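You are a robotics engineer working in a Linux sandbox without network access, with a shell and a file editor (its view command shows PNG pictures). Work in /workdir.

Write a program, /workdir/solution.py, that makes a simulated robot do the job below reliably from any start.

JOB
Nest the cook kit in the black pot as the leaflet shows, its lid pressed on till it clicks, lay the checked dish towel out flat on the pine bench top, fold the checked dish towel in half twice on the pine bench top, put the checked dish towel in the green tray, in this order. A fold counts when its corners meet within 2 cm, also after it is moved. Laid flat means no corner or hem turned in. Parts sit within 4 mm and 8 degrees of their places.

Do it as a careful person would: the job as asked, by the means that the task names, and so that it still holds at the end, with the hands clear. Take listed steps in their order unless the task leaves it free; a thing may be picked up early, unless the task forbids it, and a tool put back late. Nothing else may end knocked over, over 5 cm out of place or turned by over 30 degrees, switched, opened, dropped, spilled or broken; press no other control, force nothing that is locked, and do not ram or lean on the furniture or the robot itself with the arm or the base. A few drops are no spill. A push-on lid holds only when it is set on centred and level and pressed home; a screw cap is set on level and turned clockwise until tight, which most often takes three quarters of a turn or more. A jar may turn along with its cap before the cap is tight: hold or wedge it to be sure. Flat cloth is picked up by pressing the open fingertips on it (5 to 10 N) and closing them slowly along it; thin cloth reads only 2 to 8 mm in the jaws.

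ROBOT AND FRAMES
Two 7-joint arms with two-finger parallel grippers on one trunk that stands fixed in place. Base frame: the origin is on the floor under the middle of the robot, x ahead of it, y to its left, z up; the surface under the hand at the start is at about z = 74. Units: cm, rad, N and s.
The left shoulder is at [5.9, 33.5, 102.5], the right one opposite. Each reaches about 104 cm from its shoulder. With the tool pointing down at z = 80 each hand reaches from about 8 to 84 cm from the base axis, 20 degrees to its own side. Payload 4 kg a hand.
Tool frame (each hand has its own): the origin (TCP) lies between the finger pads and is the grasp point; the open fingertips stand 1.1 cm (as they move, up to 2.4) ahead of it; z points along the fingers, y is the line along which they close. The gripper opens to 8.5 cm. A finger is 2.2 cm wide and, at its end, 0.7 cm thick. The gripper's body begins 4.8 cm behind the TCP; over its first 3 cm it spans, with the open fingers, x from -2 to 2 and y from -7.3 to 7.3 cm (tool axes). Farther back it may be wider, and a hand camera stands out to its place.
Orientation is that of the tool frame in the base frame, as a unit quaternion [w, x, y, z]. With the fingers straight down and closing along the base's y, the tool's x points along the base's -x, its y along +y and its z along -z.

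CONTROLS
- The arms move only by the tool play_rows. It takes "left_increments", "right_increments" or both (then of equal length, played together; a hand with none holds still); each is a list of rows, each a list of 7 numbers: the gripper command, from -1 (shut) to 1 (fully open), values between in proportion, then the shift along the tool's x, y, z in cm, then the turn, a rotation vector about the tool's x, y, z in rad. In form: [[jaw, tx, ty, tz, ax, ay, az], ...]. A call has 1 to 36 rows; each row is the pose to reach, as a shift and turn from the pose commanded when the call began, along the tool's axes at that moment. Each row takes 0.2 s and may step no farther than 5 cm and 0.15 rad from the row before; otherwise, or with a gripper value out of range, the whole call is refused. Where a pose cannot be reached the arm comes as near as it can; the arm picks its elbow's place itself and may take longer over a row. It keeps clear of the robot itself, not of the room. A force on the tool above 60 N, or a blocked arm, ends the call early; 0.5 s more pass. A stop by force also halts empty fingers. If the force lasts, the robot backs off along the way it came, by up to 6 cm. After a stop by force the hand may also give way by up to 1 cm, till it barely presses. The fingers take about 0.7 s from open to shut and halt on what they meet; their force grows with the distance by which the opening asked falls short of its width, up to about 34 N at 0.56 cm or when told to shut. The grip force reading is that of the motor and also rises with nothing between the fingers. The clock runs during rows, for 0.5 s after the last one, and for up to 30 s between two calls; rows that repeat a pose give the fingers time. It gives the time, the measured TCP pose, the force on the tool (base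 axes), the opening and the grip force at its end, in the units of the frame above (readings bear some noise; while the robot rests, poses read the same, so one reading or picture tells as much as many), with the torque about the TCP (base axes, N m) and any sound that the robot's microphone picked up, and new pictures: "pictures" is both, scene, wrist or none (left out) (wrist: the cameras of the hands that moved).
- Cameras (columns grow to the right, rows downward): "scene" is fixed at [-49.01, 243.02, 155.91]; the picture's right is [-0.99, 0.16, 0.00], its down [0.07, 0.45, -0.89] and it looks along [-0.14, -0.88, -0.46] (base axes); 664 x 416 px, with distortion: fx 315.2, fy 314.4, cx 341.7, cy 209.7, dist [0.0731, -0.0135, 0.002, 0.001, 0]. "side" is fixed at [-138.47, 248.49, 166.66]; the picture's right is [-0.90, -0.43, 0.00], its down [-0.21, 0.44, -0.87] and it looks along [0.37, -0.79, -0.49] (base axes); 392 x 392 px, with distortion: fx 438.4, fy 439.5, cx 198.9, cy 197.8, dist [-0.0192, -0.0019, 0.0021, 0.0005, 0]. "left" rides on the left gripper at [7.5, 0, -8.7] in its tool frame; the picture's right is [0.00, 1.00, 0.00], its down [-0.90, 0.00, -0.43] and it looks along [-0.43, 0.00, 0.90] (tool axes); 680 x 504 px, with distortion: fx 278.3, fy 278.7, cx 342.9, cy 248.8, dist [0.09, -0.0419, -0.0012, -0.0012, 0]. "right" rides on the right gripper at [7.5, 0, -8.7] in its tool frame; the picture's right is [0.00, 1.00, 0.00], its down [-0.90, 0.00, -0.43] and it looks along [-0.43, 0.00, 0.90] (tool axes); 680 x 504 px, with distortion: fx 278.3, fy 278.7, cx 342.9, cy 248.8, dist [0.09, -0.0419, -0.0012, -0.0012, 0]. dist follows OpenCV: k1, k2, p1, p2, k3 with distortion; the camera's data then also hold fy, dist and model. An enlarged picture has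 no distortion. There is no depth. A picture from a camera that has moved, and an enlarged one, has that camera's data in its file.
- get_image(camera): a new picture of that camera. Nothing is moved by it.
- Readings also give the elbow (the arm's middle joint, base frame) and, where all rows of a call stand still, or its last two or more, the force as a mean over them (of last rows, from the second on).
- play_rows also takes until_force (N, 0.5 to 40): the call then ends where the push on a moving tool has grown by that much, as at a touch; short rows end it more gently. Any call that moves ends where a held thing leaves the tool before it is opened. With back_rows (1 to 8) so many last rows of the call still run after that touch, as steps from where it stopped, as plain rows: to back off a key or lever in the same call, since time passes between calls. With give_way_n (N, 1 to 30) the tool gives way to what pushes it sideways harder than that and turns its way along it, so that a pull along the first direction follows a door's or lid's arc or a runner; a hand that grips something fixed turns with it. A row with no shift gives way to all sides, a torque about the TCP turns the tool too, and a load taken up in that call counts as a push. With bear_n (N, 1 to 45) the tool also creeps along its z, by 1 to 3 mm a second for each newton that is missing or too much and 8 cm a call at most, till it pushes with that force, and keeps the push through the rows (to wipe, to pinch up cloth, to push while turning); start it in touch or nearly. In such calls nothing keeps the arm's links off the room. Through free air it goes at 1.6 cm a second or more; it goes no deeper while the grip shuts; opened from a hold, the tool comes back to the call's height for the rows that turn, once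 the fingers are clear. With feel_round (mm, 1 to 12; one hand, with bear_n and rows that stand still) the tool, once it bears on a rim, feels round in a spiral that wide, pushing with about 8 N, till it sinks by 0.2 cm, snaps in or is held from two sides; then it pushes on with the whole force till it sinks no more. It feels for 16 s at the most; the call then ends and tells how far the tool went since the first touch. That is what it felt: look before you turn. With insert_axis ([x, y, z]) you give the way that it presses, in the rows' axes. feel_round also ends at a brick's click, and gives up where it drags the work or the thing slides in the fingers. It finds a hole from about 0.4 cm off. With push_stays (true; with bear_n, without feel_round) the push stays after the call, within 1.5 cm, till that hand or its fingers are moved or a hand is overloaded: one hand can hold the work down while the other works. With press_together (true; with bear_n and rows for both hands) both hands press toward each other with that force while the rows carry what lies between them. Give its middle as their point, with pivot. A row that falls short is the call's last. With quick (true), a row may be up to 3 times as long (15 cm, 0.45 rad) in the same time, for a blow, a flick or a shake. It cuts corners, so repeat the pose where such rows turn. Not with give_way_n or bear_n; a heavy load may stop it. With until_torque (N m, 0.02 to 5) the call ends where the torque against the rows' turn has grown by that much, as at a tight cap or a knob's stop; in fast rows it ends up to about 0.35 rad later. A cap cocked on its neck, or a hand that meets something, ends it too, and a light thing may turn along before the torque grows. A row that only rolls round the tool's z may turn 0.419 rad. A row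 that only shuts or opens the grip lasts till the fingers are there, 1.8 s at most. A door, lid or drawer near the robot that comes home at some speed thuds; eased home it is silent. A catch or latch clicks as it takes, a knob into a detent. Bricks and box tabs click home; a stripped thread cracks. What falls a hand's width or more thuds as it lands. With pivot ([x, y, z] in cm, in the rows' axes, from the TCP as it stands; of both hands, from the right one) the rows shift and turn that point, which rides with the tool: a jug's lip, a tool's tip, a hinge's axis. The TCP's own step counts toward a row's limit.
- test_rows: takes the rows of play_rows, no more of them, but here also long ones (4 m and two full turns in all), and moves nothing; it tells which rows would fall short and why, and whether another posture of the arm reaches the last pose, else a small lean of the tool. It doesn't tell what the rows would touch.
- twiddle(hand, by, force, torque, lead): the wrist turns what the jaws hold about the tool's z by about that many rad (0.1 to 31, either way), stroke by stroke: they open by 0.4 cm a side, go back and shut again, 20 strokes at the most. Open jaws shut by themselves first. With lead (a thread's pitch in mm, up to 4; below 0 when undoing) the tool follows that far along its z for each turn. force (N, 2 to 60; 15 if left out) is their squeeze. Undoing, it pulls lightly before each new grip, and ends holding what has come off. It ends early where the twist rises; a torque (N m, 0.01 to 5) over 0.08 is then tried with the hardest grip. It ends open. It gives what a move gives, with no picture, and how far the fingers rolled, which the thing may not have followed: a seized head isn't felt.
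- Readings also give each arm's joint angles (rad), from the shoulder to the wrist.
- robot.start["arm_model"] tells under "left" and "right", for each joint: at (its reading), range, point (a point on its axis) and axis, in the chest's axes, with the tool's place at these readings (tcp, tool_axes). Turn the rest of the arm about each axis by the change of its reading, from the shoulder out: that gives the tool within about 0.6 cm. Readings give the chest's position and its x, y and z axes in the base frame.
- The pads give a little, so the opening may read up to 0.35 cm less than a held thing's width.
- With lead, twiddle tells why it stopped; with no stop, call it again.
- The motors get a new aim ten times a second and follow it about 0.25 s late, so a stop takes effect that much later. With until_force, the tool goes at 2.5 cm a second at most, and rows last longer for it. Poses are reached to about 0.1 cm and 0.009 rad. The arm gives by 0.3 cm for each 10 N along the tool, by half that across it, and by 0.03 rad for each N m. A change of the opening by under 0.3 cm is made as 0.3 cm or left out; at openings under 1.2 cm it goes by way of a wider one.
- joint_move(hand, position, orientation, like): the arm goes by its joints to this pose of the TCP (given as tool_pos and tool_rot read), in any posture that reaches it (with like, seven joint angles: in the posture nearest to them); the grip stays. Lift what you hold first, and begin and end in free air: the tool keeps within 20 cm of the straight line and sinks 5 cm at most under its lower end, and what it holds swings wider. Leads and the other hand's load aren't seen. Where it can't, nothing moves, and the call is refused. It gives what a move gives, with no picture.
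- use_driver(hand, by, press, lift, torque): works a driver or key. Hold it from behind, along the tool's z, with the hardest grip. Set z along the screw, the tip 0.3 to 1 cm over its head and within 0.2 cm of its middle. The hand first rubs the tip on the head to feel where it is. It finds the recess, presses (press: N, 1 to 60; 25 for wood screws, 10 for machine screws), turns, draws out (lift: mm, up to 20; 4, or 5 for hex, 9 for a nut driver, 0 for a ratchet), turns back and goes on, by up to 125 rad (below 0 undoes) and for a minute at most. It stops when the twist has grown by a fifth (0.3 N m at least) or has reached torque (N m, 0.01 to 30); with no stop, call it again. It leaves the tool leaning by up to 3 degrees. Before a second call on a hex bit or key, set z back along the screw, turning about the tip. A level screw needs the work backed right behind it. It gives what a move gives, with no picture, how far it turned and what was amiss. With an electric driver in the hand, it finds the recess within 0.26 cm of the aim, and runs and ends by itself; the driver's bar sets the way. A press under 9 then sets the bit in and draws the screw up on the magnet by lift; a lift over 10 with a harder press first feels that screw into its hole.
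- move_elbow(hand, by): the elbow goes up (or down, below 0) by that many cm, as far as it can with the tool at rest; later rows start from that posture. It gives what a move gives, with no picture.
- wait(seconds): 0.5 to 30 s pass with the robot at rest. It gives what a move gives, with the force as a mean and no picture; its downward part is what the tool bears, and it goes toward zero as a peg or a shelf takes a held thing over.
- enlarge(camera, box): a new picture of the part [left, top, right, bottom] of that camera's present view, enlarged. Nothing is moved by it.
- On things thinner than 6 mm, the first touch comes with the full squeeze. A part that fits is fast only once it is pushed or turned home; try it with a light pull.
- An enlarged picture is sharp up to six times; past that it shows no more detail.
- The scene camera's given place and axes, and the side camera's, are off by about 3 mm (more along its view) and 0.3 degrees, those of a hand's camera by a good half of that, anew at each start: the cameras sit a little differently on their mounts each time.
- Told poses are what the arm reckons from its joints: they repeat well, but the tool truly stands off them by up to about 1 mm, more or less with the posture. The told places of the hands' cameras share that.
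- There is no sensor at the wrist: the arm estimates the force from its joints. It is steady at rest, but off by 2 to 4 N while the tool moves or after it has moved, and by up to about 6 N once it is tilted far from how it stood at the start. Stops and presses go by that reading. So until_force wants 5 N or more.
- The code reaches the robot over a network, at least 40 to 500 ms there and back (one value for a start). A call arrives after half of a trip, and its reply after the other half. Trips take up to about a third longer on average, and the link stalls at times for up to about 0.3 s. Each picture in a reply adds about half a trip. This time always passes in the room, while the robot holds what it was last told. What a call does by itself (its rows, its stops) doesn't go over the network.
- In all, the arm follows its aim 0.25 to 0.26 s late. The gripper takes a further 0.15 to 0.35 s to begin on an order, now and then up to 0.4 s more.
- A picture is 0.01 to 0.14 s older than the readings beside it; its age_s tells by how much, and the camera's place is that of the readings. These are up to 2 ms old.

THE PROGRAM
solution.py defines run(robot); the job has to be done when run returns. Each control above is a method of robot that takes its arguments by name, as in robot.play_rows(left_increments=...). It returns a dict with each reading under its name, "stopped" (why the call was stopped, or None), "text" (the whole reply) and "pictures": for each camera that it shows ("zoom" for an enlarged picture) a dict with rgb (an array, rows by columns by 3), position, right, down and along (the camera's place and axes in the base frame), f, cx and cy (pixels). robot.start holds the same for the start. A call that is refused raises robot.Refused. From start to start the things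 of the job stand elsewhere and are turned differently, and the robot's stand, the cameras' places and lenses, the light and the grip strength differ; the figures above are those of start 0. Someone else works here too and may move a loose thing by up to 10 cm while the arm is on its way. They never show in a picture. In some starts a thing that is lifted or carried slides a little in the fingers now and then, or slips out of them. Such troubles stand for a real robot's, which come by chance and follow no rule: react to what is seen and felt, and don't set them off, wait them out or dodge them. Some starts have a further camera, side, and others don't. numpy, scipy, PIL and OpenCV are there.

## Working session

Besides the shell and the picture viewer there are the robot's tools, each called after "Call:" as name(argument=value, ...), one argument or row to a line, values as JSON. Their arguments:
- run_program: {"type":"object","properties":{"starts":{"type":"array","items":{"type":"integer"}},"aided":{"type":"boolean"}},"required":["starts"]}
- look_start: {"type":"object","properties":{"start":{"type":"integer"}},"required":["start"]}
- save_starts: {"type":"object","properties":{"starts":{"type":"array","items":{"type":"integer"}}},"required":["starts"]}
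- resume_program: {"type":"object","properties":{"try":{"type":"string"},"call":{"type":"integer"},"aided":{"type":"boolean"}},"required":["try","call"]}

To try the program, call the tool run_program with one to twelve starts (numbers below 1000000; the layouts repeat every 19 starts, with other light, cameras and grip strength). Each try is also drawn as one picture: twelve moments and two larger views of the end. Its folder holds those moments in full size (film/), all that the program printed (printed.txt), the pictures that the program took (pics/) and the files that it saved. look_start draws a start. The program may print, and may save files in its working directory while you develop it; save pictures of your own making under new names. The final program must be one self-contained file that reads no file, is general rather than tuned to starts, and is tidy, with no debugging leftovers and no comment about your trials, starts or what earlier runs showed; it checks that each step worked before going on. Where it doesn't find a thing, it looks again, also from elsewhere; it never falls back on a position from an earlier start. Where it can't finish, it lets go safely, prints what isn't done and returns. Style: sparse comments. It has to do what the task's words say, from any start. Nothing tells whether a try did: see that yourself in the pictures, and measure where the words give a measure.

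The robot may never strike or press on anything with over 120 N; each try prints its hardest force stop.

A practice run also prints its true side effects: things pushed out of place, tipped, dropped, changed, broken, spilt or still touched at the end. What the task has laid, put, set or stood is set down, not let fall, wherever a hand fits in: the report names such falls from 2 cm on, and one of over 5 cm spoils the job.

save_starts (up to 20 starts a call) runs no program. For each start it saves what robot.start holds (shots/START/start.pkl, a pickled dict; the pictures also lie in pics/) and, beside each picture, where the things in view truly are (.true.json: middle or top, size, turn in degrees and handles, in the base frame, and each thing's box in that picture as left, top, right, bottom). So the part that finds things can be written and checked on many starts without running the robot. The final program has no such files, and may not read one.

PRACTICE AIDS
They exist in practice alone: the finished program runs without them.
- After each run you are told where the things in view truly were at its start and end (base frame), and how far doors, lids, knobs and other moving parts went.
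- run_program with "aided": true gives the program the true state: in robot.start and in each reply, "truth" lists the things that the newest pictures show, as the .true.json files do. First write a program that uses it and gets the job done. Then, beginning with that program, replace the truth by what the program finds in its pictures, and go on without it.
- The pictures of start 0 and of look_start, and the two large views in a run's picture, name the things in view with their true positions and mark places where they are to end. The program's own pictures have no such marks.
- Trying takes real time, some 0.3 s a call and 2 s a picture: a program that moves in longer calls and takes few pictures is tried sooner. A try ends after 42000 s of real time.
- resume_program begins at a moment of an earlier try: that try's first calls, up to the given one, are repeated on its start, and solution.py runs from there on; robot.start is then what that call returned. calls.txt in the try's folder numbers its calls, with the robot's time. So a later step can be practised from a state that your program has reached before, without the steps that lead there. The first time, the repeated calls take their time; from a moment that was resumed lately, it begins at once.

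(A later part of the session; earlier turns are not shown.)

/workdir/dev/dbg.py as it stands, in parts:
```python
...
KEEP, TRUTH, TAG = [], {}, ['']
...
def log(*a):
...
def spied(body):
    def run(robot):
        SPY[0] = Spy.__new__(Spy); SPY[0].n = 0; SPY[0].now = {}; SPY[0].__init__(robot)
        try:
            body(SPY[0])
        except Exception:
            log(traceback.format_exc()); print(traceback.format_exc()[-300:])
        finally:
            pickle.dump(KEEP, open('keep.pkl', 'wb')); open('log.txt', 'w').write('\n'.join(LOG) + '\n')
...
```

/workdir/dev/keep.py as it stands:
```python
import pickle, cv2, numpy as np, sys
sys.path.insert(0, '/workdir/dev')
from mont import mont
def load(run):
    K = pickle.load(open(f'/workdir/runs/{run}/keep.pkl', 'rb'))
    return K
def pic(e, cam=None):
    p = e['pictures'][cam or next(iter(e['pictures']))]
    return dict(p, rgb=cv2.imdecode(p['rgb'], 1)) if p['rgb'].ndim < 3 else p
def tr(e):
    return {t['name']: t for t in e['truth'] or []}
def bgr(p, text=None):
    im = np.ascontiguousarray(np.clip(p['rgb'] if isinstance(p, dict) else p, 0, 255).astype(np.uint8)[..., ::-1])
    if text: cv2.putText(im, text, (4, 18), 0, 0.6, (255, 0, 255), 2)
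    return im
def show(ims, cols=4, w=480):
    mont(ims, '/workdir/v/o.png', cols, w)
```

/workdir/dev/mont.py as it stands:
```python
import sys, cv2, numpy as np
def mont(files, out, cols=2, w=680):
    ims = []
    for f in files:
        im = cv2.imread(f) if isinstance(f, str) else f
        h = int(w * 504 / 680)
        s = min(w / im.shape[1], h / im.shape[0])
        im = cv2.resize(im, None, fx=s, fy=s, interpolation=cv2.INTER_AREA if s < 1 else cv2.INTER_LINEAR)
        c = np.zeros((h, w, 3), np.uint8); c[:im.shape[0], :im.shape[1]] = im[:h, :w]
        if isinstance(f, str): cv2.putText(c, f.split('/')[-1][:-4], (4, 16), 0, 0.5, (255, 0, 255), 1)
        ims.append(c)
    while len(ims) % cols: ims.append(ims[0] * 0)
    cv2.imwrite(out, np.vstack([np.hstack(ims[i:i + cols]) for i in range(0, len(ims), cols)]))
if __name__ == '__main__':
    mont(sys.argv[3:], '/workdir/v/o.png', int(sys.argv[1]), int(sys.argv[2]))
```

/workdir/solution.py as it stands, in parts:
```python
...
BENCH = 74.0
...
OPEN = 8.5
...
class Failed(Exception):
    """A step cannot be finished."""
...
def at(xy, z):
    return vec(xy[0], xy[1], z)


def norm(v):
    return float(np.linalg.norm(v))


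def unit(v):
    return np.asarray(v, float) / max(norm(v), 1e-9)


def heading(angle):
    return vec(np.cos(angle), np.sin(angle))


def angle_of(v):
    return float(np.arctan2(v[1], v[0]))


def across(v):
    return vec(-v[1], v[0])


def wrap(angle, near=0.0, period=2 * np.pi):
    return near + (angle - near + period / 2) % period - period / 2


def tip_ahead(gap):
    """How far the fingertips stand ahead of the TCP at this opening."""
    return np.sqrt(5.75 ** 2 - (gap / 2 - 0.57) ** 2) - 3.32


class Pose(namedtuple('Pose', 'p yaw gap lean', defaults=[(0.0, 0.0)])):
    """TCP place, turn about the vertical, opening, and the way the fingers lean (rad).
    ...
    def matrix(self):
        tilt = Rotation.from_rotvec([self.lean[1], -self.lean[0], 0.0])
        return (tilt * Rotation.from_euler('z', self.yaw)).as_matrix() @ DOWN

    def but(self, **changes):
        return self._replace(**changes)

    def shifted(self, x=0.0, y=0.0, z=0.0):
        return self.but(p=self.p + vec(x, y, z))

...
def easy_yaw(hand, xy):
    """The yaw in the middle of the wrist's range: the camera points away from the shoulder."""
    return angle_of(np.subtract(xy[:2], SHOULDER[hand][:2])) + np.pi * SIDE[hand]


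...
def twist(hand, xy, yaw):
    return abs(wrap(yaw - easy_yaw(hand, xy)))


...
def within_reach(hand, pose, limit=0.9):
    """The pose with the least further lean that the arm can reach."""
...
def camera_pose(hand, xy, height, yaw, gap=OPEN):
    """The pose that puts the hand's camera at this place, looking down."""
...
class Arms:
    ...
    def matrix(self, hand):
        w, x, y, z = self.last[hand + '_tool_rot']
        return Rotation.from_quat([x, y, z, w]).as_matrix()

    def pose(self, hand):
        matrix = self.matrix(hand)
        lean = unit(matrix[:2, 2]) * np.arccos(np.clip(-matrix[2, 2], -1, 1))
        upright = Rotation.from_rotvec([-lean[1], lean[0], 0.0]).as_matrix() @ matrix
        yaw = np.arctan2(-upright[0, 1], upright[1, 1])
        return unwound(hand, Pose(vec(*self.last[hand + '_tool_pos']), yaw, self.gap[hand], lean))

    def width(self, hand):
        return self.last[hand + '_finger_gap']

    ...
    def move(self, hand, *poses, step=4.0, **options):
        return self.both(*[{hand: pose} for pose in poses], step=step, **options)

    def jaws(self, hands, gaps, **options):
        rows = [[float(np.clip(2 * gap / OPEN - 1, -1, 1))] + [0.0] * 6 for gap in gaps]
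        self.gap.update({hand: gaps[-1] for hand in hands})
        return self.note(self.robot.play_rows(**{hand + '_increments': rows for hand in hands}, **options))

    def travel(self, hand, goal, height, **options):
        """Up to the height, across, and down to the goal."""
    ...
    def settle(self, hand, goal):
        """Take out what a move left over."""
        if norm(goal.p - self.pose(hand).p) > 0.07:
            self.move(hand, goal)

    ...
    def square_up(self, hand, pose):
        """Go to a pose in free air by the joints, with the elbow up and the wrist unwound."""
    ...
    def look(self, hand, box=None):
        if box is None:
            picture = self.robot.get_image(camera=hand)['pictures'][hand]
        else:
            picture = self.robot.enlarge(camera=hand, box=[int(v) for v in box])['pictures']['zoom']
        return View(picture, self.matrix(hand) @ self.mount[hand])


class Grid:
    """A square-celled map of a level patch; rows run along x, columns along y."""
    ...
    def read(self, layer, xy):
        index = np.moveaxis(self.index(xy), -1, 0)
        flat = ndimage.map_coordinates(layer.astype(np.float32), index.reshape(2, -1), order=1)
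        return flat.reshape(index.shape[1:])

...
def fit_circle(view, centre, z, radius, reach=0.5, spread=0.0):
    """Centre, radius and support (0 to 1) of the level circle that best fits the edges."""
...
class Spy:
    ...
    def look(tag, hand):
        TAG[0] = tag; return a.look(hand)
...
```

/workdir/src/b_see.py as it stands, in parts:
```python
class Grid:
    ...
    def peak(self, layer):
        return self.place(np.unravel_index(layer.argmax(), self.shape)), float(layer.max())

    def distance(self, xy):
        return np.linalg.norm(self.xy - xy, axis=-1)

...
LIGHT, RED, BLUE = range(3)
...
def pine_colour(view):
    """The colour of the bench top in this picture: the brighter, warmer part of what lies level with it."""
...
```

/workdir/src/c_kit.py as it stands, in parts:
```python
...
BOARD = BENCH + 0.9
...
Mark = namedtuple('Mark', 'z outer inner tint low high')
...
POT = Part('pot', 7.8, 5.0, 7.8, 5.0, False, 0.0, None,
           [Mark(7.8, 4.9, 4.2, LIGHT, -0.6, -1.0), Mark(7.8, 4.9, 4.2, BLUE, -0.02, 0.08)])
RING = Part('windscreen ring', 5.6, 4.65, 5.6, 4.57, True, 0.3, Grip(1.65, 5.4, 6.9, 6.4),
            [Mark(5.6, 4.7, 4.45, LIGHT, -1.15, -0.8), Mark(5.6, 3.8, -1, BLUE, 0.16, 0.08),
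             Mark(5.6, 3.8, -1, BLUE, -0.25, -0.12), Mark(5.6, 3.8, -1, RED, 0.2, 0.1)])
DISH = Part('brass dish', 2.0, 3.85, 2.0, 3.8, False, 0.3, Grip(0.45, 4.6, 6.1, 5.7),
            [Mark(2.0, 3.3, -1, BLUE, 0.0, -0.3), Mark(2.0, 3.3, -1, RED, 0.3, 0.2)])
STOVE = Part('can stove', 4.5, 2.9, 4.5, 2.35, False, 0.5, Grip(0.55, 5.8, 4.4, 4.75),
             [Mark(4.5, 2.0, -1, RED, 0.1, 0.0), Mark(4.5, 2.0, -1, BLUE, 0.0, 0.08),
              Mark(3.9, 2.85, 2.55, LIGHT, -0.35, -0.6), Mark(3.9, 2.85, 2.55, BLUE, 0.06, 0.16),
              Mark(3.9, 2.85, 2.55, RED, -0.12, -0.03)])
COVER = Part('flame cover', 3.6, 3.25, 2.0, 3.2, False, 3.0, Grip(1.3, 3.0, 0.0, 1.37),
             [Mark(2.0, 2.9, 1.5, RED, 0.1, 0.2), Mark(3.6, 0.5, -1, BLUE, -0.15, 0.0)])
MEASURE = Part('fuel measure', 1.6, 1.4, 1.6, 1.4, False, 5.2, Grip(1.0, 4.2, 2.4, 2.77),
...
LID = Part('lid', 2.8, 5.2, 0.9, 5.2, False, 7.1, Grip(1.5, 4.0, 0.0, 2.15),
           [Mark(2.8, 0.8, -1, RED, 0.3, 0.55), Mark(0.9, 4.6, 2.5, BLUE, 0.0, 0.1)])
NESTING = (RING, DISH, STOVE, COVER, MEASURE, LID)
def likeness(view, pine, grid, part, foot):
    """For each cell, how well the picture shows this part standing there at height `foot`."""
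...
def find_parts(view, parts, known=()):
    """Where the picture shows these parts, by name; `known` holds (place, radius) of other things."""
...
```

View /workdir/v/o.png

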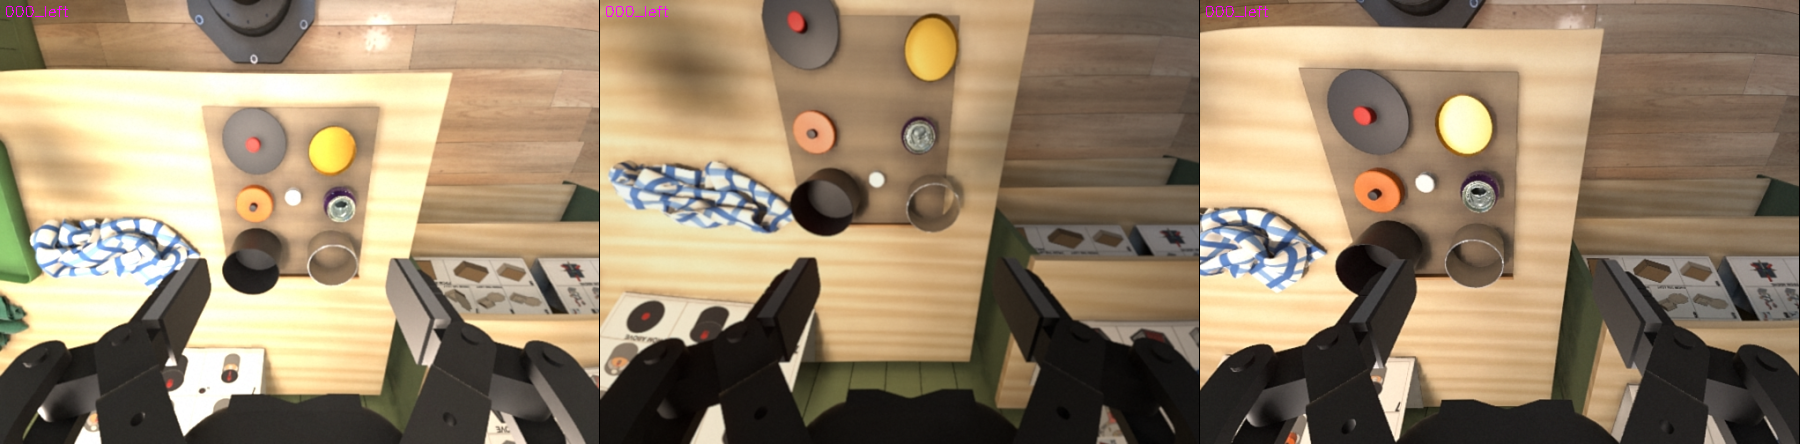

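```bash
cd /workdir; python3 - <<'E'
s=open('src/c_kit.py').read()
s=s.replace("Mark(2.0, 3.3, -1, BLUE, 0.0, -0.3)","Mark(2.0, 3.3, -1, BLUE, 0.02, -0.15)")
s=s.replace("Mark(3.6, 0.5, -1, BLUE, -0.15, 0.0)","Mark(2.0, 2.9, 1.5, BLUE, 0.15, 0.05)")
s+='''

def hand_outline(gap):
    """Points on the outside of the fingers, body and camera, in the tool's axes."""
    tip = tip_ahead(gap)
    rings = [(1.1, gap / 2 + 0.7, tip), (1.1, gap / 2 + 1.4, tip - 1.2), (1.5, gap / 2 + 3.1, tip - 4.2), (2.0, 7.3, -4.8)]
    fingers = [(x * i, y * j, z) for x, y, z in rings for i in (-1, 1) for j in (-1, -0.7, 0.7, 1)]
    camera = [(x, y, -6.0) for x in (4.0, 7.0, 10.0) for y in (-2.5, 0.0, 2.5)]
    return np.array(fingers + camera)


def clearance(pose, obstacles):
    """Least distance from the hand to upright cylinders given as (place, radius, top)."""
    points = pose.p + hand_outline(pose.gap) @ pose.matrix.T
    room = 9.0
    for place, radius, top in obstacles:
        beside = np.linalg.norm(points[:, :2] - place, axis=1) - radius
        room = min(room, np.maximum(beside, points[:, 2] - top).min())
    return room


def swung(pose, yaw):
    """The pose turned about the vertical, lean and all."""
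    turn = yaw - pose.yaw
    return pose.but(yaw=yaw, lean=np.cos(turn) * np.asarray(pose.lean) + np.sin(turn) * across(pose.lean))


class Kit:
    """Nests the cook kit with the left hand."""

    hand = 'left'
    CLEAR = 91.0
    CARRY = BOARD + POT.height + 1.3
    VIEW = 20.0
    LOOKOUTS = [((56, 24), 126, 0.0), ((52, 12), 120, -0.4), ((64, 34), 122, 0.3), ((44, 18), 120, 1.2),
                ((50, 36), 120, -1.4), ((60, 4), 124, 0.0)]

    def __init__(self, arms):
        self.arms = arms
        self.places = {}
        self.dish_offset = np.zeros(2)

    @property
    def pot(self):
        return self.places[POT.name]

    def survey(self, wanted, loose):
        """Look over the bench from one place after another until the wanted part is found."""
        for xy, height, turn in self.LOOKOUTS:
            self.arms.travel(self.hand, camera_pose(self.hand, xy, height, np.pi + turn), self.CLEAR + 5)
            found = find_parts(self.arms.look(self.hand), [POT, *loose])
            self.places.update(found)
            if wanted.name in found:
                return True
        return False

    def view_from_above(self, part, place, foot, yaw, gap=OPEN):
        camera = place - heading(yaw) * 0.3 * part.radius
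        self.arms.travel(self.hand, camera_pose(self.hand, camera, foot + part.rim_z + self.VIEW, yaw, gap), self.CLEAR)
        return self.arms.look(self.hand)

    @staticmethod
    def rim(view, part, place, foot, reach=0.5, spread=0.0):
        return fit_circle(view, place, foot + part.rim_z, part.rim_radius, reach, spread, part.bright)

    def calibrate(self):
        """Find the camera's mounting error from two opposite views of the pot."""
        for _ in range(4):
            fits = []
            for turn in (-np.pi / 2, np.pi / 2):
                view = self.view_from_above(POT, self.pot, BOARD, easy_yaw(self.hand, self.pot) + turn)
                fits.append(self.rim(view, POT, self.pot, BOARD, 0.9, 0.16))
            if min(fit.support for fit in fits) > 0.5 and norm(fits[0].centre - fits[1].centre) < 1.6:
                middle = (fits[0].centre + fits[1].centre) / 2
                rise = self.VIEW * (POT.radius / np.mean([fit.radius for fit in fits]) - 1)
                self.arms.mount[self.hand] += self.arms.matrix(self.hand).T @ at(middle - fits[1].centre, rise)
                self.places[POT.name] = middle
                return
            self.survey(POT, NESTING)
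        raise Failed('the pot is not found')

    def grip_pose(self, part, place, foot, loose):
        """The grip that keeps farthest from the other parts and leaves the camera a free view."""
        obstacles = [(self.places[other.name], other.radius, BOARD + other.height) for other in (POT, *loose)
                     if other is not part and other.name in self.places and norm(self.places[other.name] - place) > 1]
        z = foot + part.height - part.grip.depth + tip_ahead(part.grip.width)

        def merit(pose):
            sight = [place - heading(pose.yaw) * step for step in (3, 5, 7)]
            hidden = any(norm(point - spot) < radius + 1 and top > foot + part.rim_z + 2
                         for point in sight for spot, radius, top in obstacles)
            strain = max(twist(self.hand, xy, pose.yaw) for xy in (place, self.pot))
            crosswise = abs(np.dot(pose.lean, across(heading(pose.yaw))))
            return min(clearance(pose, obstacles), 1.5) - 0.5 * hidden - 0.1 * strain - 9 * (strain > 2.3) - 30 * crosswise

        yaws = easy_yaw(self.hand, place) + np.arange(-22, 23) * 0.1
        return max((within_reach(self.hand, Pose(at(place, z), yaw, part.grip.entry)) for yaw in yaws), key=merit)

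    def locate(self, part, loose):
        """Place and foot height of a loose part, measured from straight above."""
        for _ in range(4):
            if part.name in self.places:
                place = self.places[part.name]
                yaw = self.grip_pose(part, place, BOARD, loose).yaw
                view = self.view_from_above(part, place, BOARD, yaw, part.grip.entry)
                grid = Grid(place - 9, place + 9, 0.1)
                place, score = grid.peak(likeness(view, pine_colour(view), grid, part, BOARD) * (grid.distance(place) < 2))
                fit, foot = max(((self.rim(view, part, place, foot), foot) for foot in (BOARD, BENCH)),
                                key=lambda pair: pair[0].support + 0.1 * (pair[1] == BOARD))
                log('locate', part.name, fit.centre - T(part), fit.support, foot, score)
                if fit.support > 0.42 and score > 0.1:
                    self.places[part.name] = fit.centre
                    return fit.centre, foot
            self.places.pop(part.name, None)
            if not self.survey(part, loose):
                break
        return None

    def holds(self, part, drop):
        """Whether the part sits in the fingers as gripped, its foot `drop` under the TCP."""
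        if part.grip.hold < part.grip.entry and abs(self.arms.width(self.hand) - part.grip.width) > 0.3:
            log('  width', self.arms.width(self.hand))
            return False
        tcp = self.arms.pose(self.hand).p
        fit = self.rim(self.arms.look(self.hand), part, tcp[:2], tcp[2] - drop, 0.7)
        log('  holds', fit.centre - tcp[:2], fit.support, 'true', T(part) - tcp[:2], TZ(part) - tcp[2] + drop)
        return fit.support > 0.35 and norm(fit.centre - tcp[:2]) < 0.45

    def let_go(self, part):
        inside = part.grip.hold > part.grip.entry
        self.arms.jaws([self.hand], [self.arms.width(self.hand) + (-1.0 if inside else 0.7)] * 2)
        here = self.arms.pose(self.hand)
        self.arms.move(self.hand, here.shifted(z=2), here.but(p=at(here.p, self.CLEAR)), step=2.5)

    def lower(self, pose, reserve=0.6):
        """Go down until something is touched; returns how far above the pose the hand stands."""
        self.arms.move(self.hand, pose.shifted(z=-reserve), step=0.5, until_force=5)
        return self.arms.pose(self.hand).p[2] - pose.p[2]

    def take(self, part, place, foot, loose):
        """Grip the part and lift it; returns the grip's pose, or None."""
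        arms, hand = self.arms, self.hand
        grip = self.grip_pose(part, place, foot, loose)
        hover = grip.shifted(z=part.grip.depth + 1.2)
        arms.travel(hand, grip.but(p=at(place, max(hover.p[2], 87.5))), self.CLEAR)
        arms.move(hand, hover, step=1.0, until_force=8)
        fit = self.rim(arms.look(hand), part, place, foot, 0.7)
        log('  hover', fit.centre - place, fit.support, 'true', T(part) - place, 'yaw', grip.yaw, grip.lean)
        if fit.support < 0.35 or norm(fit.centre - place) > 0.45 or self.lower(grip, 0.0) > 0.3:
            arms.move(hand, grip.but(p=at(place, self.CLEAR)))
            return None
        arms.jaws([hand], [part.grip.hold] * 2)
        grip = grip.but(gap=part.grip.hold)
        arms.move(hand, grip.shifted(z=1.0), step=0.5)
        arms.move(hand, grip.shifted(z=self.CARRY - foot), step=2.5)
        return grip

    def set_back(self, part, grip):
        """Return a badly held part to where it was taken, and let go."""
        self.arms.travel(self.hand, grip.shifted(z=4.0), self.arms.pose(self.hand).p[2], step=2.5)
        self.lower(grip)
        self.let_go(part)

    def tilt_in(self, over, drop):
        """Dip one side of the ring into the pot first, so that the pot's rim guides it."""
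        way = -heading(over.yaw)

        def dipped(shift, height, tilt):
            foot = at(self.pot + way * shift, BOARD + POT.height + height)
            return over.but(p=foot + drop * at(-way * np.sin(tilt), np.cos(tilt)), lean=np.add(over.lean, way * tilt))

        self.arms.move(self.hand, dipped(0.35, 1.3, 0.16))
        return self.arms.move(self.hand, dipped(0.35, 0.15, 0.16), dipped(-0.2, 0.15, 0.16), dipped(-0.15, -0.1, 0.08),
                              dipped(-0.1, -0.7, 0.0), dipped(0.0, -1.5, 0.0), step=0.3, until_force=7)

    def centre_dish(self, seated):
        """Push the dish to the middle with the stove that hangs in it."""
        way = -unit(self.dish_offset)
        yaw = wrap(angle_of(way), easy_yaw(self.hand, self.pot), np.pi)
        low = swung(seated, yaw).shifted(z=0.7)
        self.arms.move(self.hand, low.shifted(z=self.CARRY - BOARD - 1.2))
        self.lower(low, 0.0)
        self.arms.move(self.hand, low.shifted(*way * 0.8), low, step=0.2)
        return swung(seated, yaw)

    def press_lid(self, seated):
        """Press the lid home, trying a little to each side if it will not click."""
        for shift in [(0, 0), *(0.17 * heading(angle) for angle in np.arange(6) * np.pi / 3)]:
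            aim = seated.shifted(*shift)
            self.arms.move(self.hand, aim.shifted(z=1.3), step=1.0)
            self.arms.sounds.clear()
            high = self.lower(aim)
            log('  lid', high, T(LID) - T(POT), TZ(LID))
            for force in (22, 34, 45) if high < 0.45 else ():
                self.arms.jaws([self.hand], [seated.gap] * 10, bear_n=force)
                if any('snap' in sound or 'click' in sound for sound in self.arms.sounds):
                    return True
            self.arms.move(self.hand, self.arms.pose(self.hand).shifted(z=1.5), step=0.5)
        return False

    def put_in(self, part, grip, drop):
        """Carry the held part to the pot and seat it; False if it has to be taken anew."""
        arms, hand = self.arms, self.hand
        over = grip.but(p=at(self.pot, self.CARRY + drop))
        if not self.holds(part, drop) or arms.move(hand, over, step=2.5) or not self.holds(part, drop):
            return False
        fit = self.rim(arms.look(hand), POT, self.pot, BOARD, 0.7)
        log('  pot', fit.centre - self.pot, fit.support, 'true', T(POT) - self.pot)
        if fit.support < 0.25:
            self.places.pop(POT.name)
            return False
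        arms.settle(hand, over)
        seated = over.shifted(z=BOARD + part.seat - self.CARRY)
        if part is LID:
            return self.press_lid(seated)
        if part is RING and self.tilt_in(over, drop):
            arms.move(hand, over)
            return False
        if part is STOVE and norm(self.dish_offset) > 0.2:
            seated = self.centre_dish(seated)
        high = self.lower(seated)
        log('  lowered', high)
        if part is DISH:
            arms.move(hand, arms.pose(hand).shifted(z=0.25))
        elif high > 0.7:
            arms.move(hand, over)
            return False
        return True

    def inspect(self, part, loose):
        """Measure the pot from above; returns the part's offset in it, or None if it is not seen there."""
        for _ in range(3):
            if POT.name in self.places:
                view = self.view_from_above(POT, self.pot, BOARD, easy_yaw(self.hand, self.pot))
                if part is LID:
                    fit = self.rim(view, LID, self.pot, BOARD + LID.seat, 0.8)
                    return np.zeros(2) if fit.support > 0.4 else None
                pot = self.rim(view, POT, self.pot, BOARD, 0.8)
                if pot.support > 0.45:
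                    self.places[POT.name] = pot.centre
                    fit = self.rim(view, part, pot.centre, BOARD + part.seat, min(4.6 - part.radius + 0.3, 1.6))
                    dish = self.rim(view, DISH._replace(rim_radius=3.75), pot.centre, BOARD + DISH.seat, 0.8)
                    if part in (DISH, STOVE) and dish.support > 0.4:
                        self.dish_offset = dish.centre - pot.centre
                    log('  inspect', 'pot', pot.centre - T(POT), pot.support, 'part', fit.centre - pot.centre, fit.support, 'true', T(part) - T(POT), TZ(part) - BOARD - part.seat, 'dish', dish.centre - pot.centre, dish.support, T(DISH) - T(POT))
                    return fit.centre - pot.centre if fit.support > 0.4 else None
            self.survey(POT, loose)
        raise Failed('the pot is not found')

    def nest(self, part, loose):
        source = self.locate(part, loose)
        for _ in range(7):
            if source is None:
                break
            TAG[0] = part.name
            grip = self.take(part, *source, loose)
            placed = grip is not None and self.put_in(part, grip, grip.p[2] - source[1])
            if placed:
                self.let_go(part)
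            elif grip is not None:
                self.set_back(part, grip)
            offset = self.inspect(part, loose) if grip is not None else None
            if offset is None or part is LID and not placed:
                source = self.locate(part, loose)
            elif part is DISH or norm(offset) < 0.27 and (part is not STOVE or norm(self.dish_offset) < 0.27):
                return
            else:
                source = self.pot + offset, BOARD + part.seat
        raise Failed(f'the {part.name} is not nested')

    def run(self):
        if not self.survey(POT, NESTING):
            raise Failed('the pot is not found')
        self.calibrate()
        for index, part in enumerate(NESTING):
            self.nest(part, NESTING[index:])
'''
open('src/c_kit.py','w').write(s)
E
cat >> dev/dbg.py <<'E'

TRUE_NAME = {'pot': 'black billy pot', 'windscreen ring': 'windscreen ring', 'brass dish': 'brass dish', 'can stove': 'purple can stove', 'flame cover': 'orange flame cover', 'fuel measure': 'white fuel measure', 'lid': 'billy lid'}
def T(part): return np.array(TRUTH.get(TRUE_NAME[part.name], {}).get('centre', [np.nan] * 3)[:2])
def TZ(part): return TRUTH.get(TRUE_NAME[part.name], {}).get('centre', [np.nan] * 3)[2] - part.height / 2
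E
cat > dev/t.py <<'E'

def body(robot):
    a = Arms(robot)
    for h, xy in (('left', (56, 24)), ('right', (56, -36))):
        a.square_up(h, camera_pose(h, xy, 126, np.pi))
    TAG[0] = 'bench'; a.look('right'); TAG[0] = 'overview'; a.look('left'); TAG[0] = ''
    k = Kit(a); k.run(); log('mount', a.mount['left'])
    print('ok')

run = spied(body)
E
cat > mk.sh <<'E'
cd /workdir; cat src/*.py dev/dbg.py ${1:-dev/t.py} > solution.py; python3 -c "import ast;ast.parse(open('solution.py').read())"
E
sh mk.sh
```

```text
(no output)
```

Call:
run_program(
  starts=[13,2,10],
  aided=true,
)

```text
start 13: the program ran to its end; ended at 167 s after 125 calls; force stops 0; side effects: none; picture: runs/024_start13/film.png
truly, at the start (base frame, cm): windscreen ring middle [52.5, 28.5, 77.7], turned -90.0 degrees; brass dish middle [26.6, 30.5, 75.9], turned -48.0 degrees; purple can stove middle [39.3, 26.8, 77.2], turned -108.0 degrees; orange flame cover middle [41.3, 12.5, 76.7], turned -90.0 degrees; white fuel measure middle [44.2, 20.4, 75.7], turned -86.0 degrees; billy lid middle [30.8, 12.9, 76.3], turned 93.0 degrees; checked dish towel middle [51.6, -13.9, 76.4], its own corners [[53.5, -25.6, 74.1], [47.8, -17.7, 74.1], [56.8, -3.5, 74.1], [55.4, -19.3, 78.4]], 18% lying open; pine bench top top [61.5, -15.5, 74.0], turned 90.0 degrees; camp tray top [40.3, -46.8, 74.4], turned -95.0 degrees; cook kit board middle [42.5, 21.0, 75.0], turned -90.0 degrees; black billy pot middle [52.3, 13.8, 78.8], turned -90.0 degrees
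truly, at the end (base frame, cm): windscreen ring middle [52.6, 29.1, 77.7], turned -93.0 degrees; brass dish middle [26.6, 30.5, 75.9], turned -48.0 degrees; purple can stove middle [39.3, 26.8, 77.2], turned -108.0 degrees; orange flame cover middle [41.3, 12.5, 76.7], turned -90.0 degrees; white fuel measure middle [44.2, 20.4, 75.7], turned -86.0 degrees; billy lid middle [30.8, 12.9, 76.3], turned 93.0 degrees; checked dish towel middle [51.6, -13.9, 76.4], its own corners [[53.5, -25.6, 74.1], [47.8, -17.7, 74.1], [56.8, -3.5, 74.1], [55.4, -19.3, 78.4]], 18% lying open; pine bench top top [61.5, -15.5, 74.0], turned 90.0 degrees; camp tray top [40.3, -46.8, 74.4], turned -95.0 degrees; cook kit board middle [42.5, 21.0, 75.0], turned -90.0 degrees; black billy pot middle [52.3, 13.8, 78.8], turned -90.0 degrees; green tray middle [40.3, -46.8, 75.5], turned -95.0 degrees
, a.mount['left'])
                ~~~~~^^
  File "solution.py", line 740, in run
    self.nest(part, NESTING[index:])
    ~~~~~~~~~^^^^^^^^^^^^^^^^^^^^^^^
  File "solution.py", line 733, in nest
    raise Failed(f'the {part.name} is not nested')
<run_path>.Failed: the windscreen ring is not nested

start 2: the program ran to its end; ended at 173 s after 115 calls; force stops 0; side effects: none; picture: runs/024_start2/film.png
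truly, at the start (base frame, cm): windscreen ring middle [62.1, 37.1, 77.7], turned 12.0 degrees; brass dish middle [39.5, 33.6, 75.9], turned -15.0 degrees; purple can stove middle [49.2, 33.9, 77.2], turned -1.0 degrees; orange flame cover middle [51.3, 17.5, 76.7], turned -90.0 degrees; white fuel measure middle [50.5, 26.2, 75.7], turned -90.0 degrees; billy lid middle [38.7, 18.7, 76.3], turned -70.0 degrees; checked dish towel middle [64.3, -3.9, 76.7], its own corners [[66.1, -17.5, 74.1], [61.7, -7.4, 74.1], [70.6, 8.5, 74.1], [61.5, -8.9, 80.5]], 15% lying open; pine bench top top [71.5, -10.5, 74.0], turned 90.0 degrees; camp tray top [49.7, -48.4, 74.4], turned -88.0 degrees; cook kit board middle [52.5, 26.0, 75.0], turned -90.0 degrees; black billy pot middle [62.3, 18.8, 78.8], turned -90.0 degrees
truly, at the end (base frame, cm): windscreen ring middle [62.2, 37.5, 77.7], turned 9.0 degrees; brass dish middle [39.5, 33.6, 75.9], turned -16.0 degrees; purple can stove middle [49.2, 33.9, 77.2], turned -1.0 degrees; orange flame cover middle [51.3, 17.5, 76.7], turned -90.0 degrees; white fuel measure middle [50.5, 26.2, 75.7], turned -90.0 degrees; billy lid middle [38.7, 18.7, 76.3], turned -71.0 degrees; checked dish towel middle [64.3, -3.9, 76.7], its own corners [[66.1, -17.5, 74.1], [61.7, -7.4, 74.1], [70.6, 8.5, 74.1], [61.5, -8.9, 80.5]], 15% lying open; pine bench top top [71.5, -10.5, 74.0], turned 90.0 degrees; camp tray top [49.7, -48.4, 74.4], turned -88.0 degrees; cook kit board middle [52.5, 26.0, 75.0], turned -90.0 degrees; black billy pot middle [62.3, 18.8, 78.8], turned -90.0 degrees; green tray middle [49.7, -48.4, 75.5], turned -88.0 degrees
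, a.mount['left'])
                ~~~~~^^
  File "solution.py", line 740, in run
    self.nest(part, NESTING[index:])
    ~~~~~~~~~^^^^^^^^^^^^^^^^^^^^^^^
  File "solution.py", line 733, in nest
    raise Failed(f'the {part.name} is not nested')
<run_path>.Failed: the windscreen ring is not nested

start 10: the program ran to its end; ended at 208 s after 125 calls; force stops 0; side effects: none; picture: runs/024_start10/film.png
truly, at the start (base frame, cm): windscreen ring middle [62.5, 23.5, 77.7], turned -90.0 degrees; brass dish middle [42.5, 22.7, 75.9], turned 88.0 degrees; purple can stove middle [51.5, 24.5, 77.2], turned -90.0 degrees; orange flame cover middle [51.8, 9.2, 76.7], turned 11.0 degrees; white fuel measure middle [50.5, 16.2, 75.7], turned -90.0 degrees; billy lid middle [41.3, 10.0, 76.3], turned -90.0 degrees; checked dish towel middle [61.7, -18.7, 76.1], its own corners [[62.0, -32.3, 74.1], [56.5, -22.7, 74.1], [66.5, -8.5, 74.1], [73.3, -15.3, 74.2]], 22% lying open; pine bench top top [71.5, -20.5, 74.0], turned 90.0 degrees; camp tray top [52.7, -47.8, 74.4], turned -100.0 degrees; cook kit board middle [52.5, 16.0, 75.0], turned -90.0 degrees; black billy pot middle [62.3, 8.8, 78.8], turned -90.0 degrees; green tray middle [52.7, -47.8, 75.5], turned -100.0 degrees
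truly, at the end (base frame, cm): windscreen ring middle [62.6, 24.0, 77.7], turned -94.0 degrees; brass dish middle [42.5, 22.7, 75.9], turned 88.0 degrees; purple can stove middle [51.5, 24.5, 77.2], turned -90.0 degrees; orange flame cover middle [51.8, 9.2, 76.7], turned 11.0 degrees; white fuel measure middle [50.5, 16.2, 75.7], turned -90.0 degrees; billy lid middle [41.3, 10.0, 76.3], turned -90.0 degrees; checked dish towel middle [61.7, -18.7, 76.1], its own corners [[62.0, -32.3, 74.1], [56.5, -22.7, 74.1], [66.5, -8.5, 74.1], [73.3, -15.3, 74.2]], 22% lying open; pine bench top top [71.5, -20.5, 74.0], turned 90.0 degrees; camp tray top [52.7, -47.8, 74.4], turned -100.0 degrees; cook kit board middle [52.5, 16.0, 75.0], turned -90.0 degrees; black billy pot middle [62.3, 8.8, 78.8], turned -90.0 degrees; green tray middle [52.7, -47.8, 75.5], turned -100.0 degrees
, a.mount['left'])
                ~~~~~^^
  File "solution.py", line 740, in run
    self.nest(part, NESTING[index:])
    ~~~~~~~~~^^^^^^^^^^^^^^^^^^^^^^^
  File "solution.py", line 733, in nest
    raise Failed(f'the {part.name} is not nested')
<run_path>.Failed: the windscreen ring is not nested
```

```bash
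cd /workdir; for s in 13 2; do head -12 runs/024_start$s/log.txt | cut -c1-230; done; sed -n 14,40p runs/024_start13/calls.txt | cut -c1-200
```

```text
[13 31s p6] locate windscreen ring [-0.02, 0.11] 0.72 74.90 0.95
[16 34s p7]   hover [-0.08, 0.07] 0.44 true [0.02, -0.11] yaw 2.94 [0.0, 0.0]
[21 40s p8]   holds [-0.24, -0.04] 0.24 true [-0.03, -0.05] 0.09
[27 49s p9]   inspect pot [-0.03, 0.07] 0.70 part [0.11, -0.02] 0.01 true [0.2, 14.8] -0.30 dish [0.92, -0.43] 0.31 [-25.7, 16.7]
[29 51s p10] locate windscreen ring [-0.01, 0.13] 0.73 74.90 0.95
[32 54s p11]   hover [-0.06, 0.06] 0.43 true [0.01, -0.13] yaw 2.94 [0.0, 0.0]
[37 60s p12]   holds [-0.23, -0.02] 0.23 true [0.02, -0.04] 0.10
[43 69s p13]   inspect pot [-0.03, 0.07] 0.69 part [0.22, 0.3] 0.03 true [0.3, 14.9] -0.30 dish [0.91, -0.47] 0.32 [-25.7, 16.7]
[45 70s p14] locate windscreen ring [-0.04, 0.2] 0.73 74.90 0.95
[48 74s p15]   hover [-0.1, 0.01] 0.41 true [0.04, -0.2] yaw 2.84 [0.0, 0.0]
[53 80s p16]   holds [0.0, 0.1] 0.18 true [0.06, -0.09] 0.14
[59 88s p17]   inspect pot [-0.03, 0.07] 0.70 part [0.06, -0.09] 0.02 true [0.3, 15.1] -0.30 dish [0.91, -0.47] 0.31 [-25.7, 16.7]
[13 32s p6] locate windscreen ring [0.12, -0.01] 0.63 74.90 0.90
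[16 36s p7]   hover [-0.14, 0.0] 0.38 true [-0.12, 0.01] yaw 3.01 [0.0, 0.0]
[21 42s p8]   holds [-0.27, -0.03] 0.24 true [-0.09, 0.01] 0.04
[27 51s p9]   inspect pot [0.16, -0.0] 0.73 part [-0.15, -0.32] 0.03 true [-0.1, 18.4] -0.30 dish [0.83, -0.51] 0.33 [-22.8, 14.8]
[29 53s p10] locate windscreen ring [0.05, 0.03] 0.64 74.90 0.91
[32 57s p11]   hover [-0.12, -0.02] 0.37 true [-0.05, -0.03] yaw 3.01 [0.0, 0.0]
[37 63s p12]   holds [-0.2, -0.06] 0.18 true [-0.15, 0.07] 0.24
[43 73s p13]   inspect pot [0.15, 0.02] 0.73 part [0.05, -0.0] 0.04 true [-0.1, 18.5] -0.30 dish [0.89, -0.41] 0.33 [-22.8, 14.8]
[45 75s p14] locate windscreen ring [0.08, -0.03] 0.64 74.90 0.90
[48 79s p15]   hover [-0.15, 0.02] 0.34 true [-0.08, 0.03] yaw 3.01 [0.0, 0.0]
[51 81s p16] locate windscreen ring [0.1, -0.0] 0.63 74.90 0.90
[54 85s p17]   hover [-0.15, 0.0] 0.36 true [-0.1, 0.0] yaw 3.01 [0.0, 0.0]
14 32.4 s play_rows
15 34.5 s play_rows
16 34.6 s get_image
17 36.4 s play_rows
18 37.9 s play_rows
19 39.1 s play_rows
20 40.5 s play_rows
21 40.5 s get_image
22 41.9 s play_rows
23 44.7 s play_rows
24 46.0 s play_rows
25 47.8 s play_rows
26 49.1 s play_rows
27 49.1 s get_image
28 50.8 s play_rows
29 50.8 s get_image
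30 52.1 s play_rows
31 54.3 s play_rows
32 54.3 s get_image
33 56.1 s play_rows
34 57.5 s play_rows
35 58.6 s play_rows
36 60.0 s play_rows
37 60.0 s get_image
38 61.5 s play_rows
39 64.3 s play_rows
40 65.7 s play_rows
```

```bash
cd /workdir; python3 -c "
import sys; sys.path.insert(0,'dev')
from keep import *
ims=[]
for s in (13,2):
    K=load('024_start%d'%s)
    for i in (6,7,8): ims.append(bgr(pic(K[i]),str(i)))
show(ims,3,560)
"
```

```text
(no output)
```

View /workdir/v/o.png

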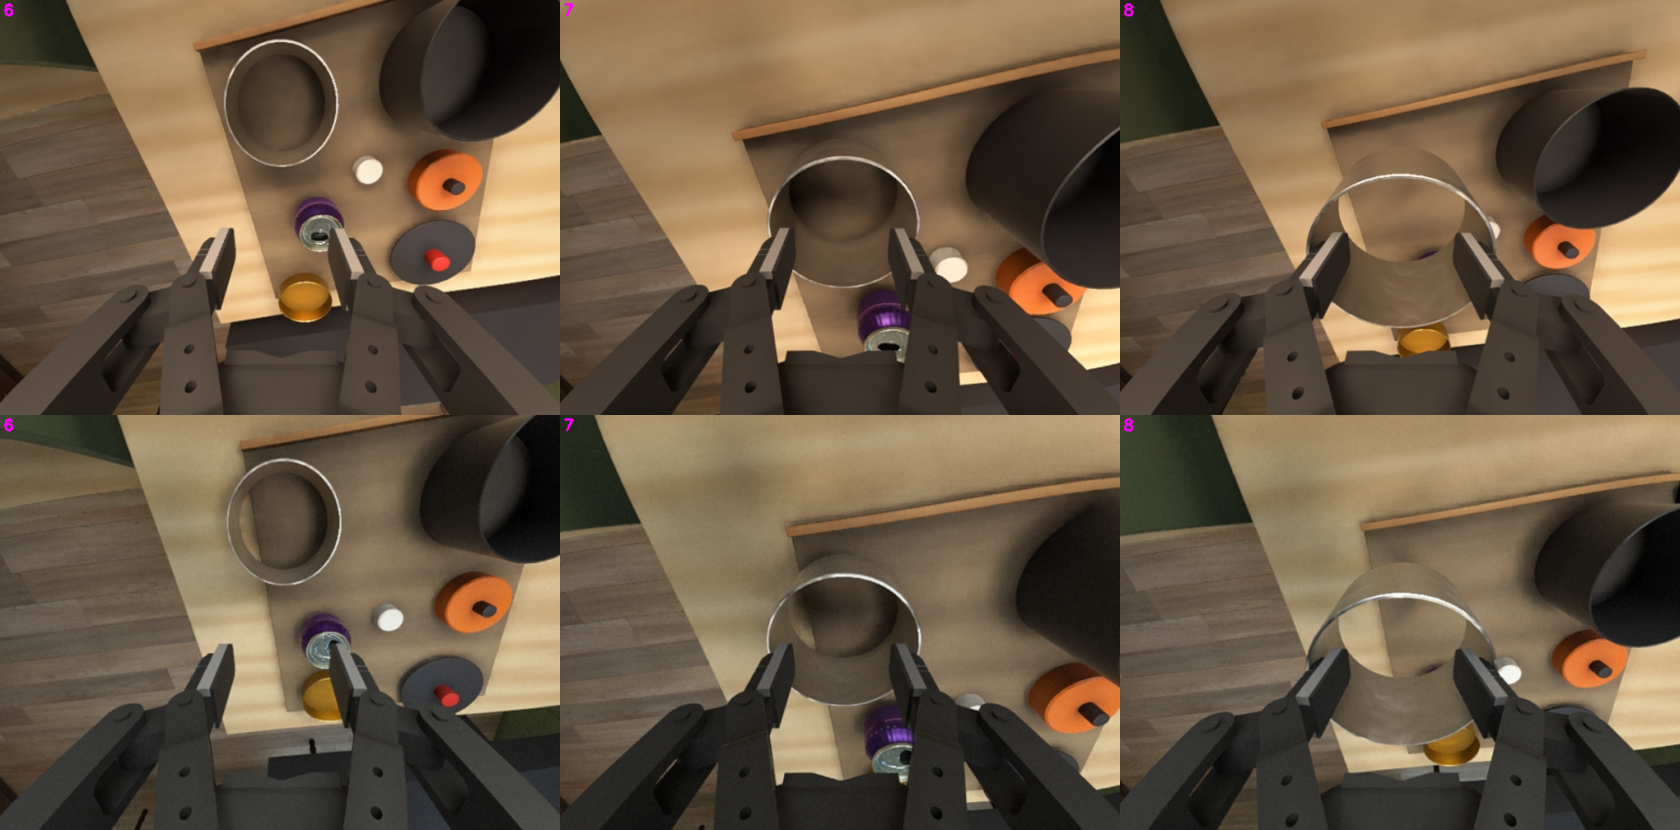

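```bash
cd /workdir; python3 - <<'E'
s=open('src/c_kit.py').read()
s=s.replace("""        return fit_circle(view, place, foot + part.rim_z, part.rim_radius, reach, spread, part.bright)""","""        z = foot + part.rim_z
        return fit_circle(view, place, z, part.rim_radius, reach, spread, part.bright and view.origin[2] > z + 16)""")
open('src/c_kit.py','w').write(s)
s=open('dev/dbg.py').read()
s=s.replace("print(traceback.format_exc()[-300:])","print(traceback.format_exc().strip().split('\\n')[-1][-200:])")
open('dev/dbg.py','w').write(s)
E
sh mk.sh
```

```text
(no output)
```

Call:
run_program(
  starts=[13,2,10],
  aided=true,
)

```text
start 13: the program ran to its end; ended at 218 s after 153 calls; force stops 0; side effects: none; picture: runs/025_start13/film.png
truly, at the start (base frame, cm): windscreen ring middle [52.5, 28.5, 77.7], turned -90.0 degrees; brass dish middle [26.6, 30.5, 75.9], turned -48.0 degrees; purple can stove middle [39.3, 26.8, 77.2], turned -108.0 degrees; orange flame cover middle [41.3, 12.5, 76.7], turned -90.0 degrees; white fuel measure middle [44.2, 20.4, 75.7], turned -86.0 degrees; billy lid middle [30.8, 12.9, 76.3], turned 93.0 degrees; checked dish towel middle [51.6, -13.9, 76.4], its own corners [[53.5, -25.6, 74.1], [47.8, -17.7, 74.1], [56.8, -3.5, 74.1], [55.4, -19.3, 78.4]], 18% lying open; pine bench top top [61.5, -15.5, 74.0], turned 90.0 degrees; camp tray top [40.3, -46.8, 74.4], turned -95.0 degrees; cook kit board middle [42.5, 21.0, 75.0], turned -90.0 degrees; black billy pot middle [52.3, 13.8, 78.8], turned -90.0 degrees
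truly, at the end (base frame, cm): windscreen ring middle [52.1, 13.8, 78.0], turned -90.0 degrees; brass dish middle [52.1, 13.8, 76.2], turned -48.0 degrees; purple can stove middle [52.2, 13.8, 77.7], turned -138.0 degrees; orange flame cover middle [52.2, 13.7, 79.7], turned -90.0 degrees; billy lid middle [52.2, 13.8, 83.4], turned 93.0 degrees; checked dish towel middle [51.6, -13.9, 76.4], its own corners [[53.5, -25.6, 74.1], [47.8, -17.7, 74.1], [56.8, -3.5, 74.1], [55.4, -19.3, 78.4]], 18% lying open; pine bench top top [61.5, -15.5, 74.0], turned 90.0 degrees; camp tray top [40.3, -46.8, 74.4], turned -95.0 degrees; black billy pot middle [52.2, 13.8, 78.8], turned -90.0 degrees; cook kit board middle [42.5, 21.0, 75.0], turned -90.0 degrees; green tray middle [40.3, -46.8, 75.5], turned -95.0 degrees
ok

start 2: the program ran to its end; ended at 247 s after 168 calls; force stops 0; side effects: none; picture: runs/025_start2/film.png
truly, at the start (base frame, cm): windscreen ring middle [62.1, 37.1, 77.7], turned 12.0 degrees; brass dish middle [39.5, 33.6, 75.9], turned -15.0 degrees; purple can stove middle [49.2, 33.9, 77.2], turned -1.0 degrees; orange flame cover middle [51.3, 17.5, 76.7], turned -90.0 degrees; white fuel measure middle [50.5, 26.2, 75.7], turned -90.0 degrees; billy lid middle [38.7, 18.7, 76.3], turned -70.0 degrees; checked dish towel middle [64.3, -3.9, 76.7], its own corners [[66.1, -17.5, 74.1], [61.7, -7.4, 74.1], [70.6, 8.5, 74.1], [61.5, -8.9, 80.5]], 15% lying open; pine bench top top [71.5, -10.5, 74.0], turned 90.0 degrees; camp tray top [49.7, -48.4, 74.4], turned -88.0 degrees; cook kit board middle [52.5, 26.0, 75.0], turned -90.0 degrees; black billy pot middle [62.3, 18.8, 78.8], turned -90.0 degrees
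truly, at the end (base frame, cm): windscreen ring middle [62.5, 19.0, 78.0], turned 11.0 degrees; brass dish middle [62.6, 18.7, 76.2], turned -16.0 degrees; purple can stove middle [62.5, 19.0, 77.7], turned 19.0 degrees; orange flame cover middle [62.7, 19.1, 79.7], turned -90.0 degrees; billy lid middle [62.5, 19.0, 83.4], turned -68.0 degrees; checked dish towel middle [64.3, -3.9, 76.7], its own corners [[66.1, -17.5, 74.1], [61.7, -7.4, 74.1], [70.6, 8.5, 74.1], [61.5, -8.9, 80.5]], 15% lying open; pine bench top top [71.5, -10.5, 74.0], turned 90.0 degrees; camp tray top [49.7, -48.4, 74.4], turned -88.0 degrees; black billy pot middle [62.5, 19.0, 78.8], turned -90.0 degrees; cook kit board middle [52.5, 26.0, 75.0], turned -90.0 degrees; green tray middle [49.7, -48.4, 75.5], turned -88.0 degrees
ok

start 10: the program ran to its end; ended at 256 s after 157 calls; force stops 0; side effects: none; picture: runs/025_start10/film.png
truly, at the start (base frame, cm): windscreen ring middle [62.5, 23.5, 77.7], turned -90.0 degrees; brass dish middle [42.5, 22.7, 75.9], turned 88.0 degrees; purple can stove middle [51.5, 24.5, 77.2], turned -90.0 degrees; orange flame cover middle [51.8, 9.2, 76.7], turned 11.0 degrees; white fuel measure middle [50.5, 16.2, 75.7], turned -90.0 degrees; billy lid middle [41.3, 10.0, 76.3], turned -90.0 degrees; checked dish towel middle [61.7, -18.7, 76.1], its own corners [[62.0, -32.3, 74.1], [56.5, -22.7, 74.1], [66.5, -8.5, 74.1], [73.3, -15.3, 74.2]], 22% lying open; pine bench top top [71.5, -20.5, 74.0], turned 90.0 degrees; camp tray top [52.7, -47.8, 74.4], turned -100.0 degrees; cook kit board middle [52.5, 16.0, 75.0], turned -90.0 degrees; black billy pot middle [62.3, 8.8, 78.8], turned -90.0 degrees; green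 tray middle [52.7, -47.8, 75.5], turned -100.0 degrees
truly, at the end (base frame, cm): windscreen ring middle [62.4, 8.9, 78.0], turned -90.0 degrees; brass dish middle [62.4, 8.9, 76.2], turned 89.0 degrees; purple can stove middle [62.3, 8.9, 77.7], turned -13.0 degrees; orange flame cover middle [52.0, 9.5, 76.7], turned 10.0 degrees; white fuel measure middle [50.5, 16.2, 75.7], turned -90.0 degrees; billy lid middle [41.3, 10.0, 76.3], turned -90.0 degrees; checked dish towel middle [61.7, -18.7, 76.1], its own corners [[62.0, -32.3, 74.1], [56.5, -22.7, 74.1], [66.5, -8.5, 74.1], [73.3, -15.3, 74.2]], 22% lying open; pine bench top top [71.5, -20.5, 74.0], turned 90.0 degrees; camp tray top [52.7, -47.8, 74.4], turned -100.0 degrees; black billy pot middle [62.3, 8.9, 78.8], turned -90.0 degrees; cook kit board middle [52.5, 16.0, 75.0], turned -90.0 degrees; green tray middle [52.7, -47.8, 75.5], turned -100.0 degrees
<run_path>.Failed: the flame cover is not nested
```

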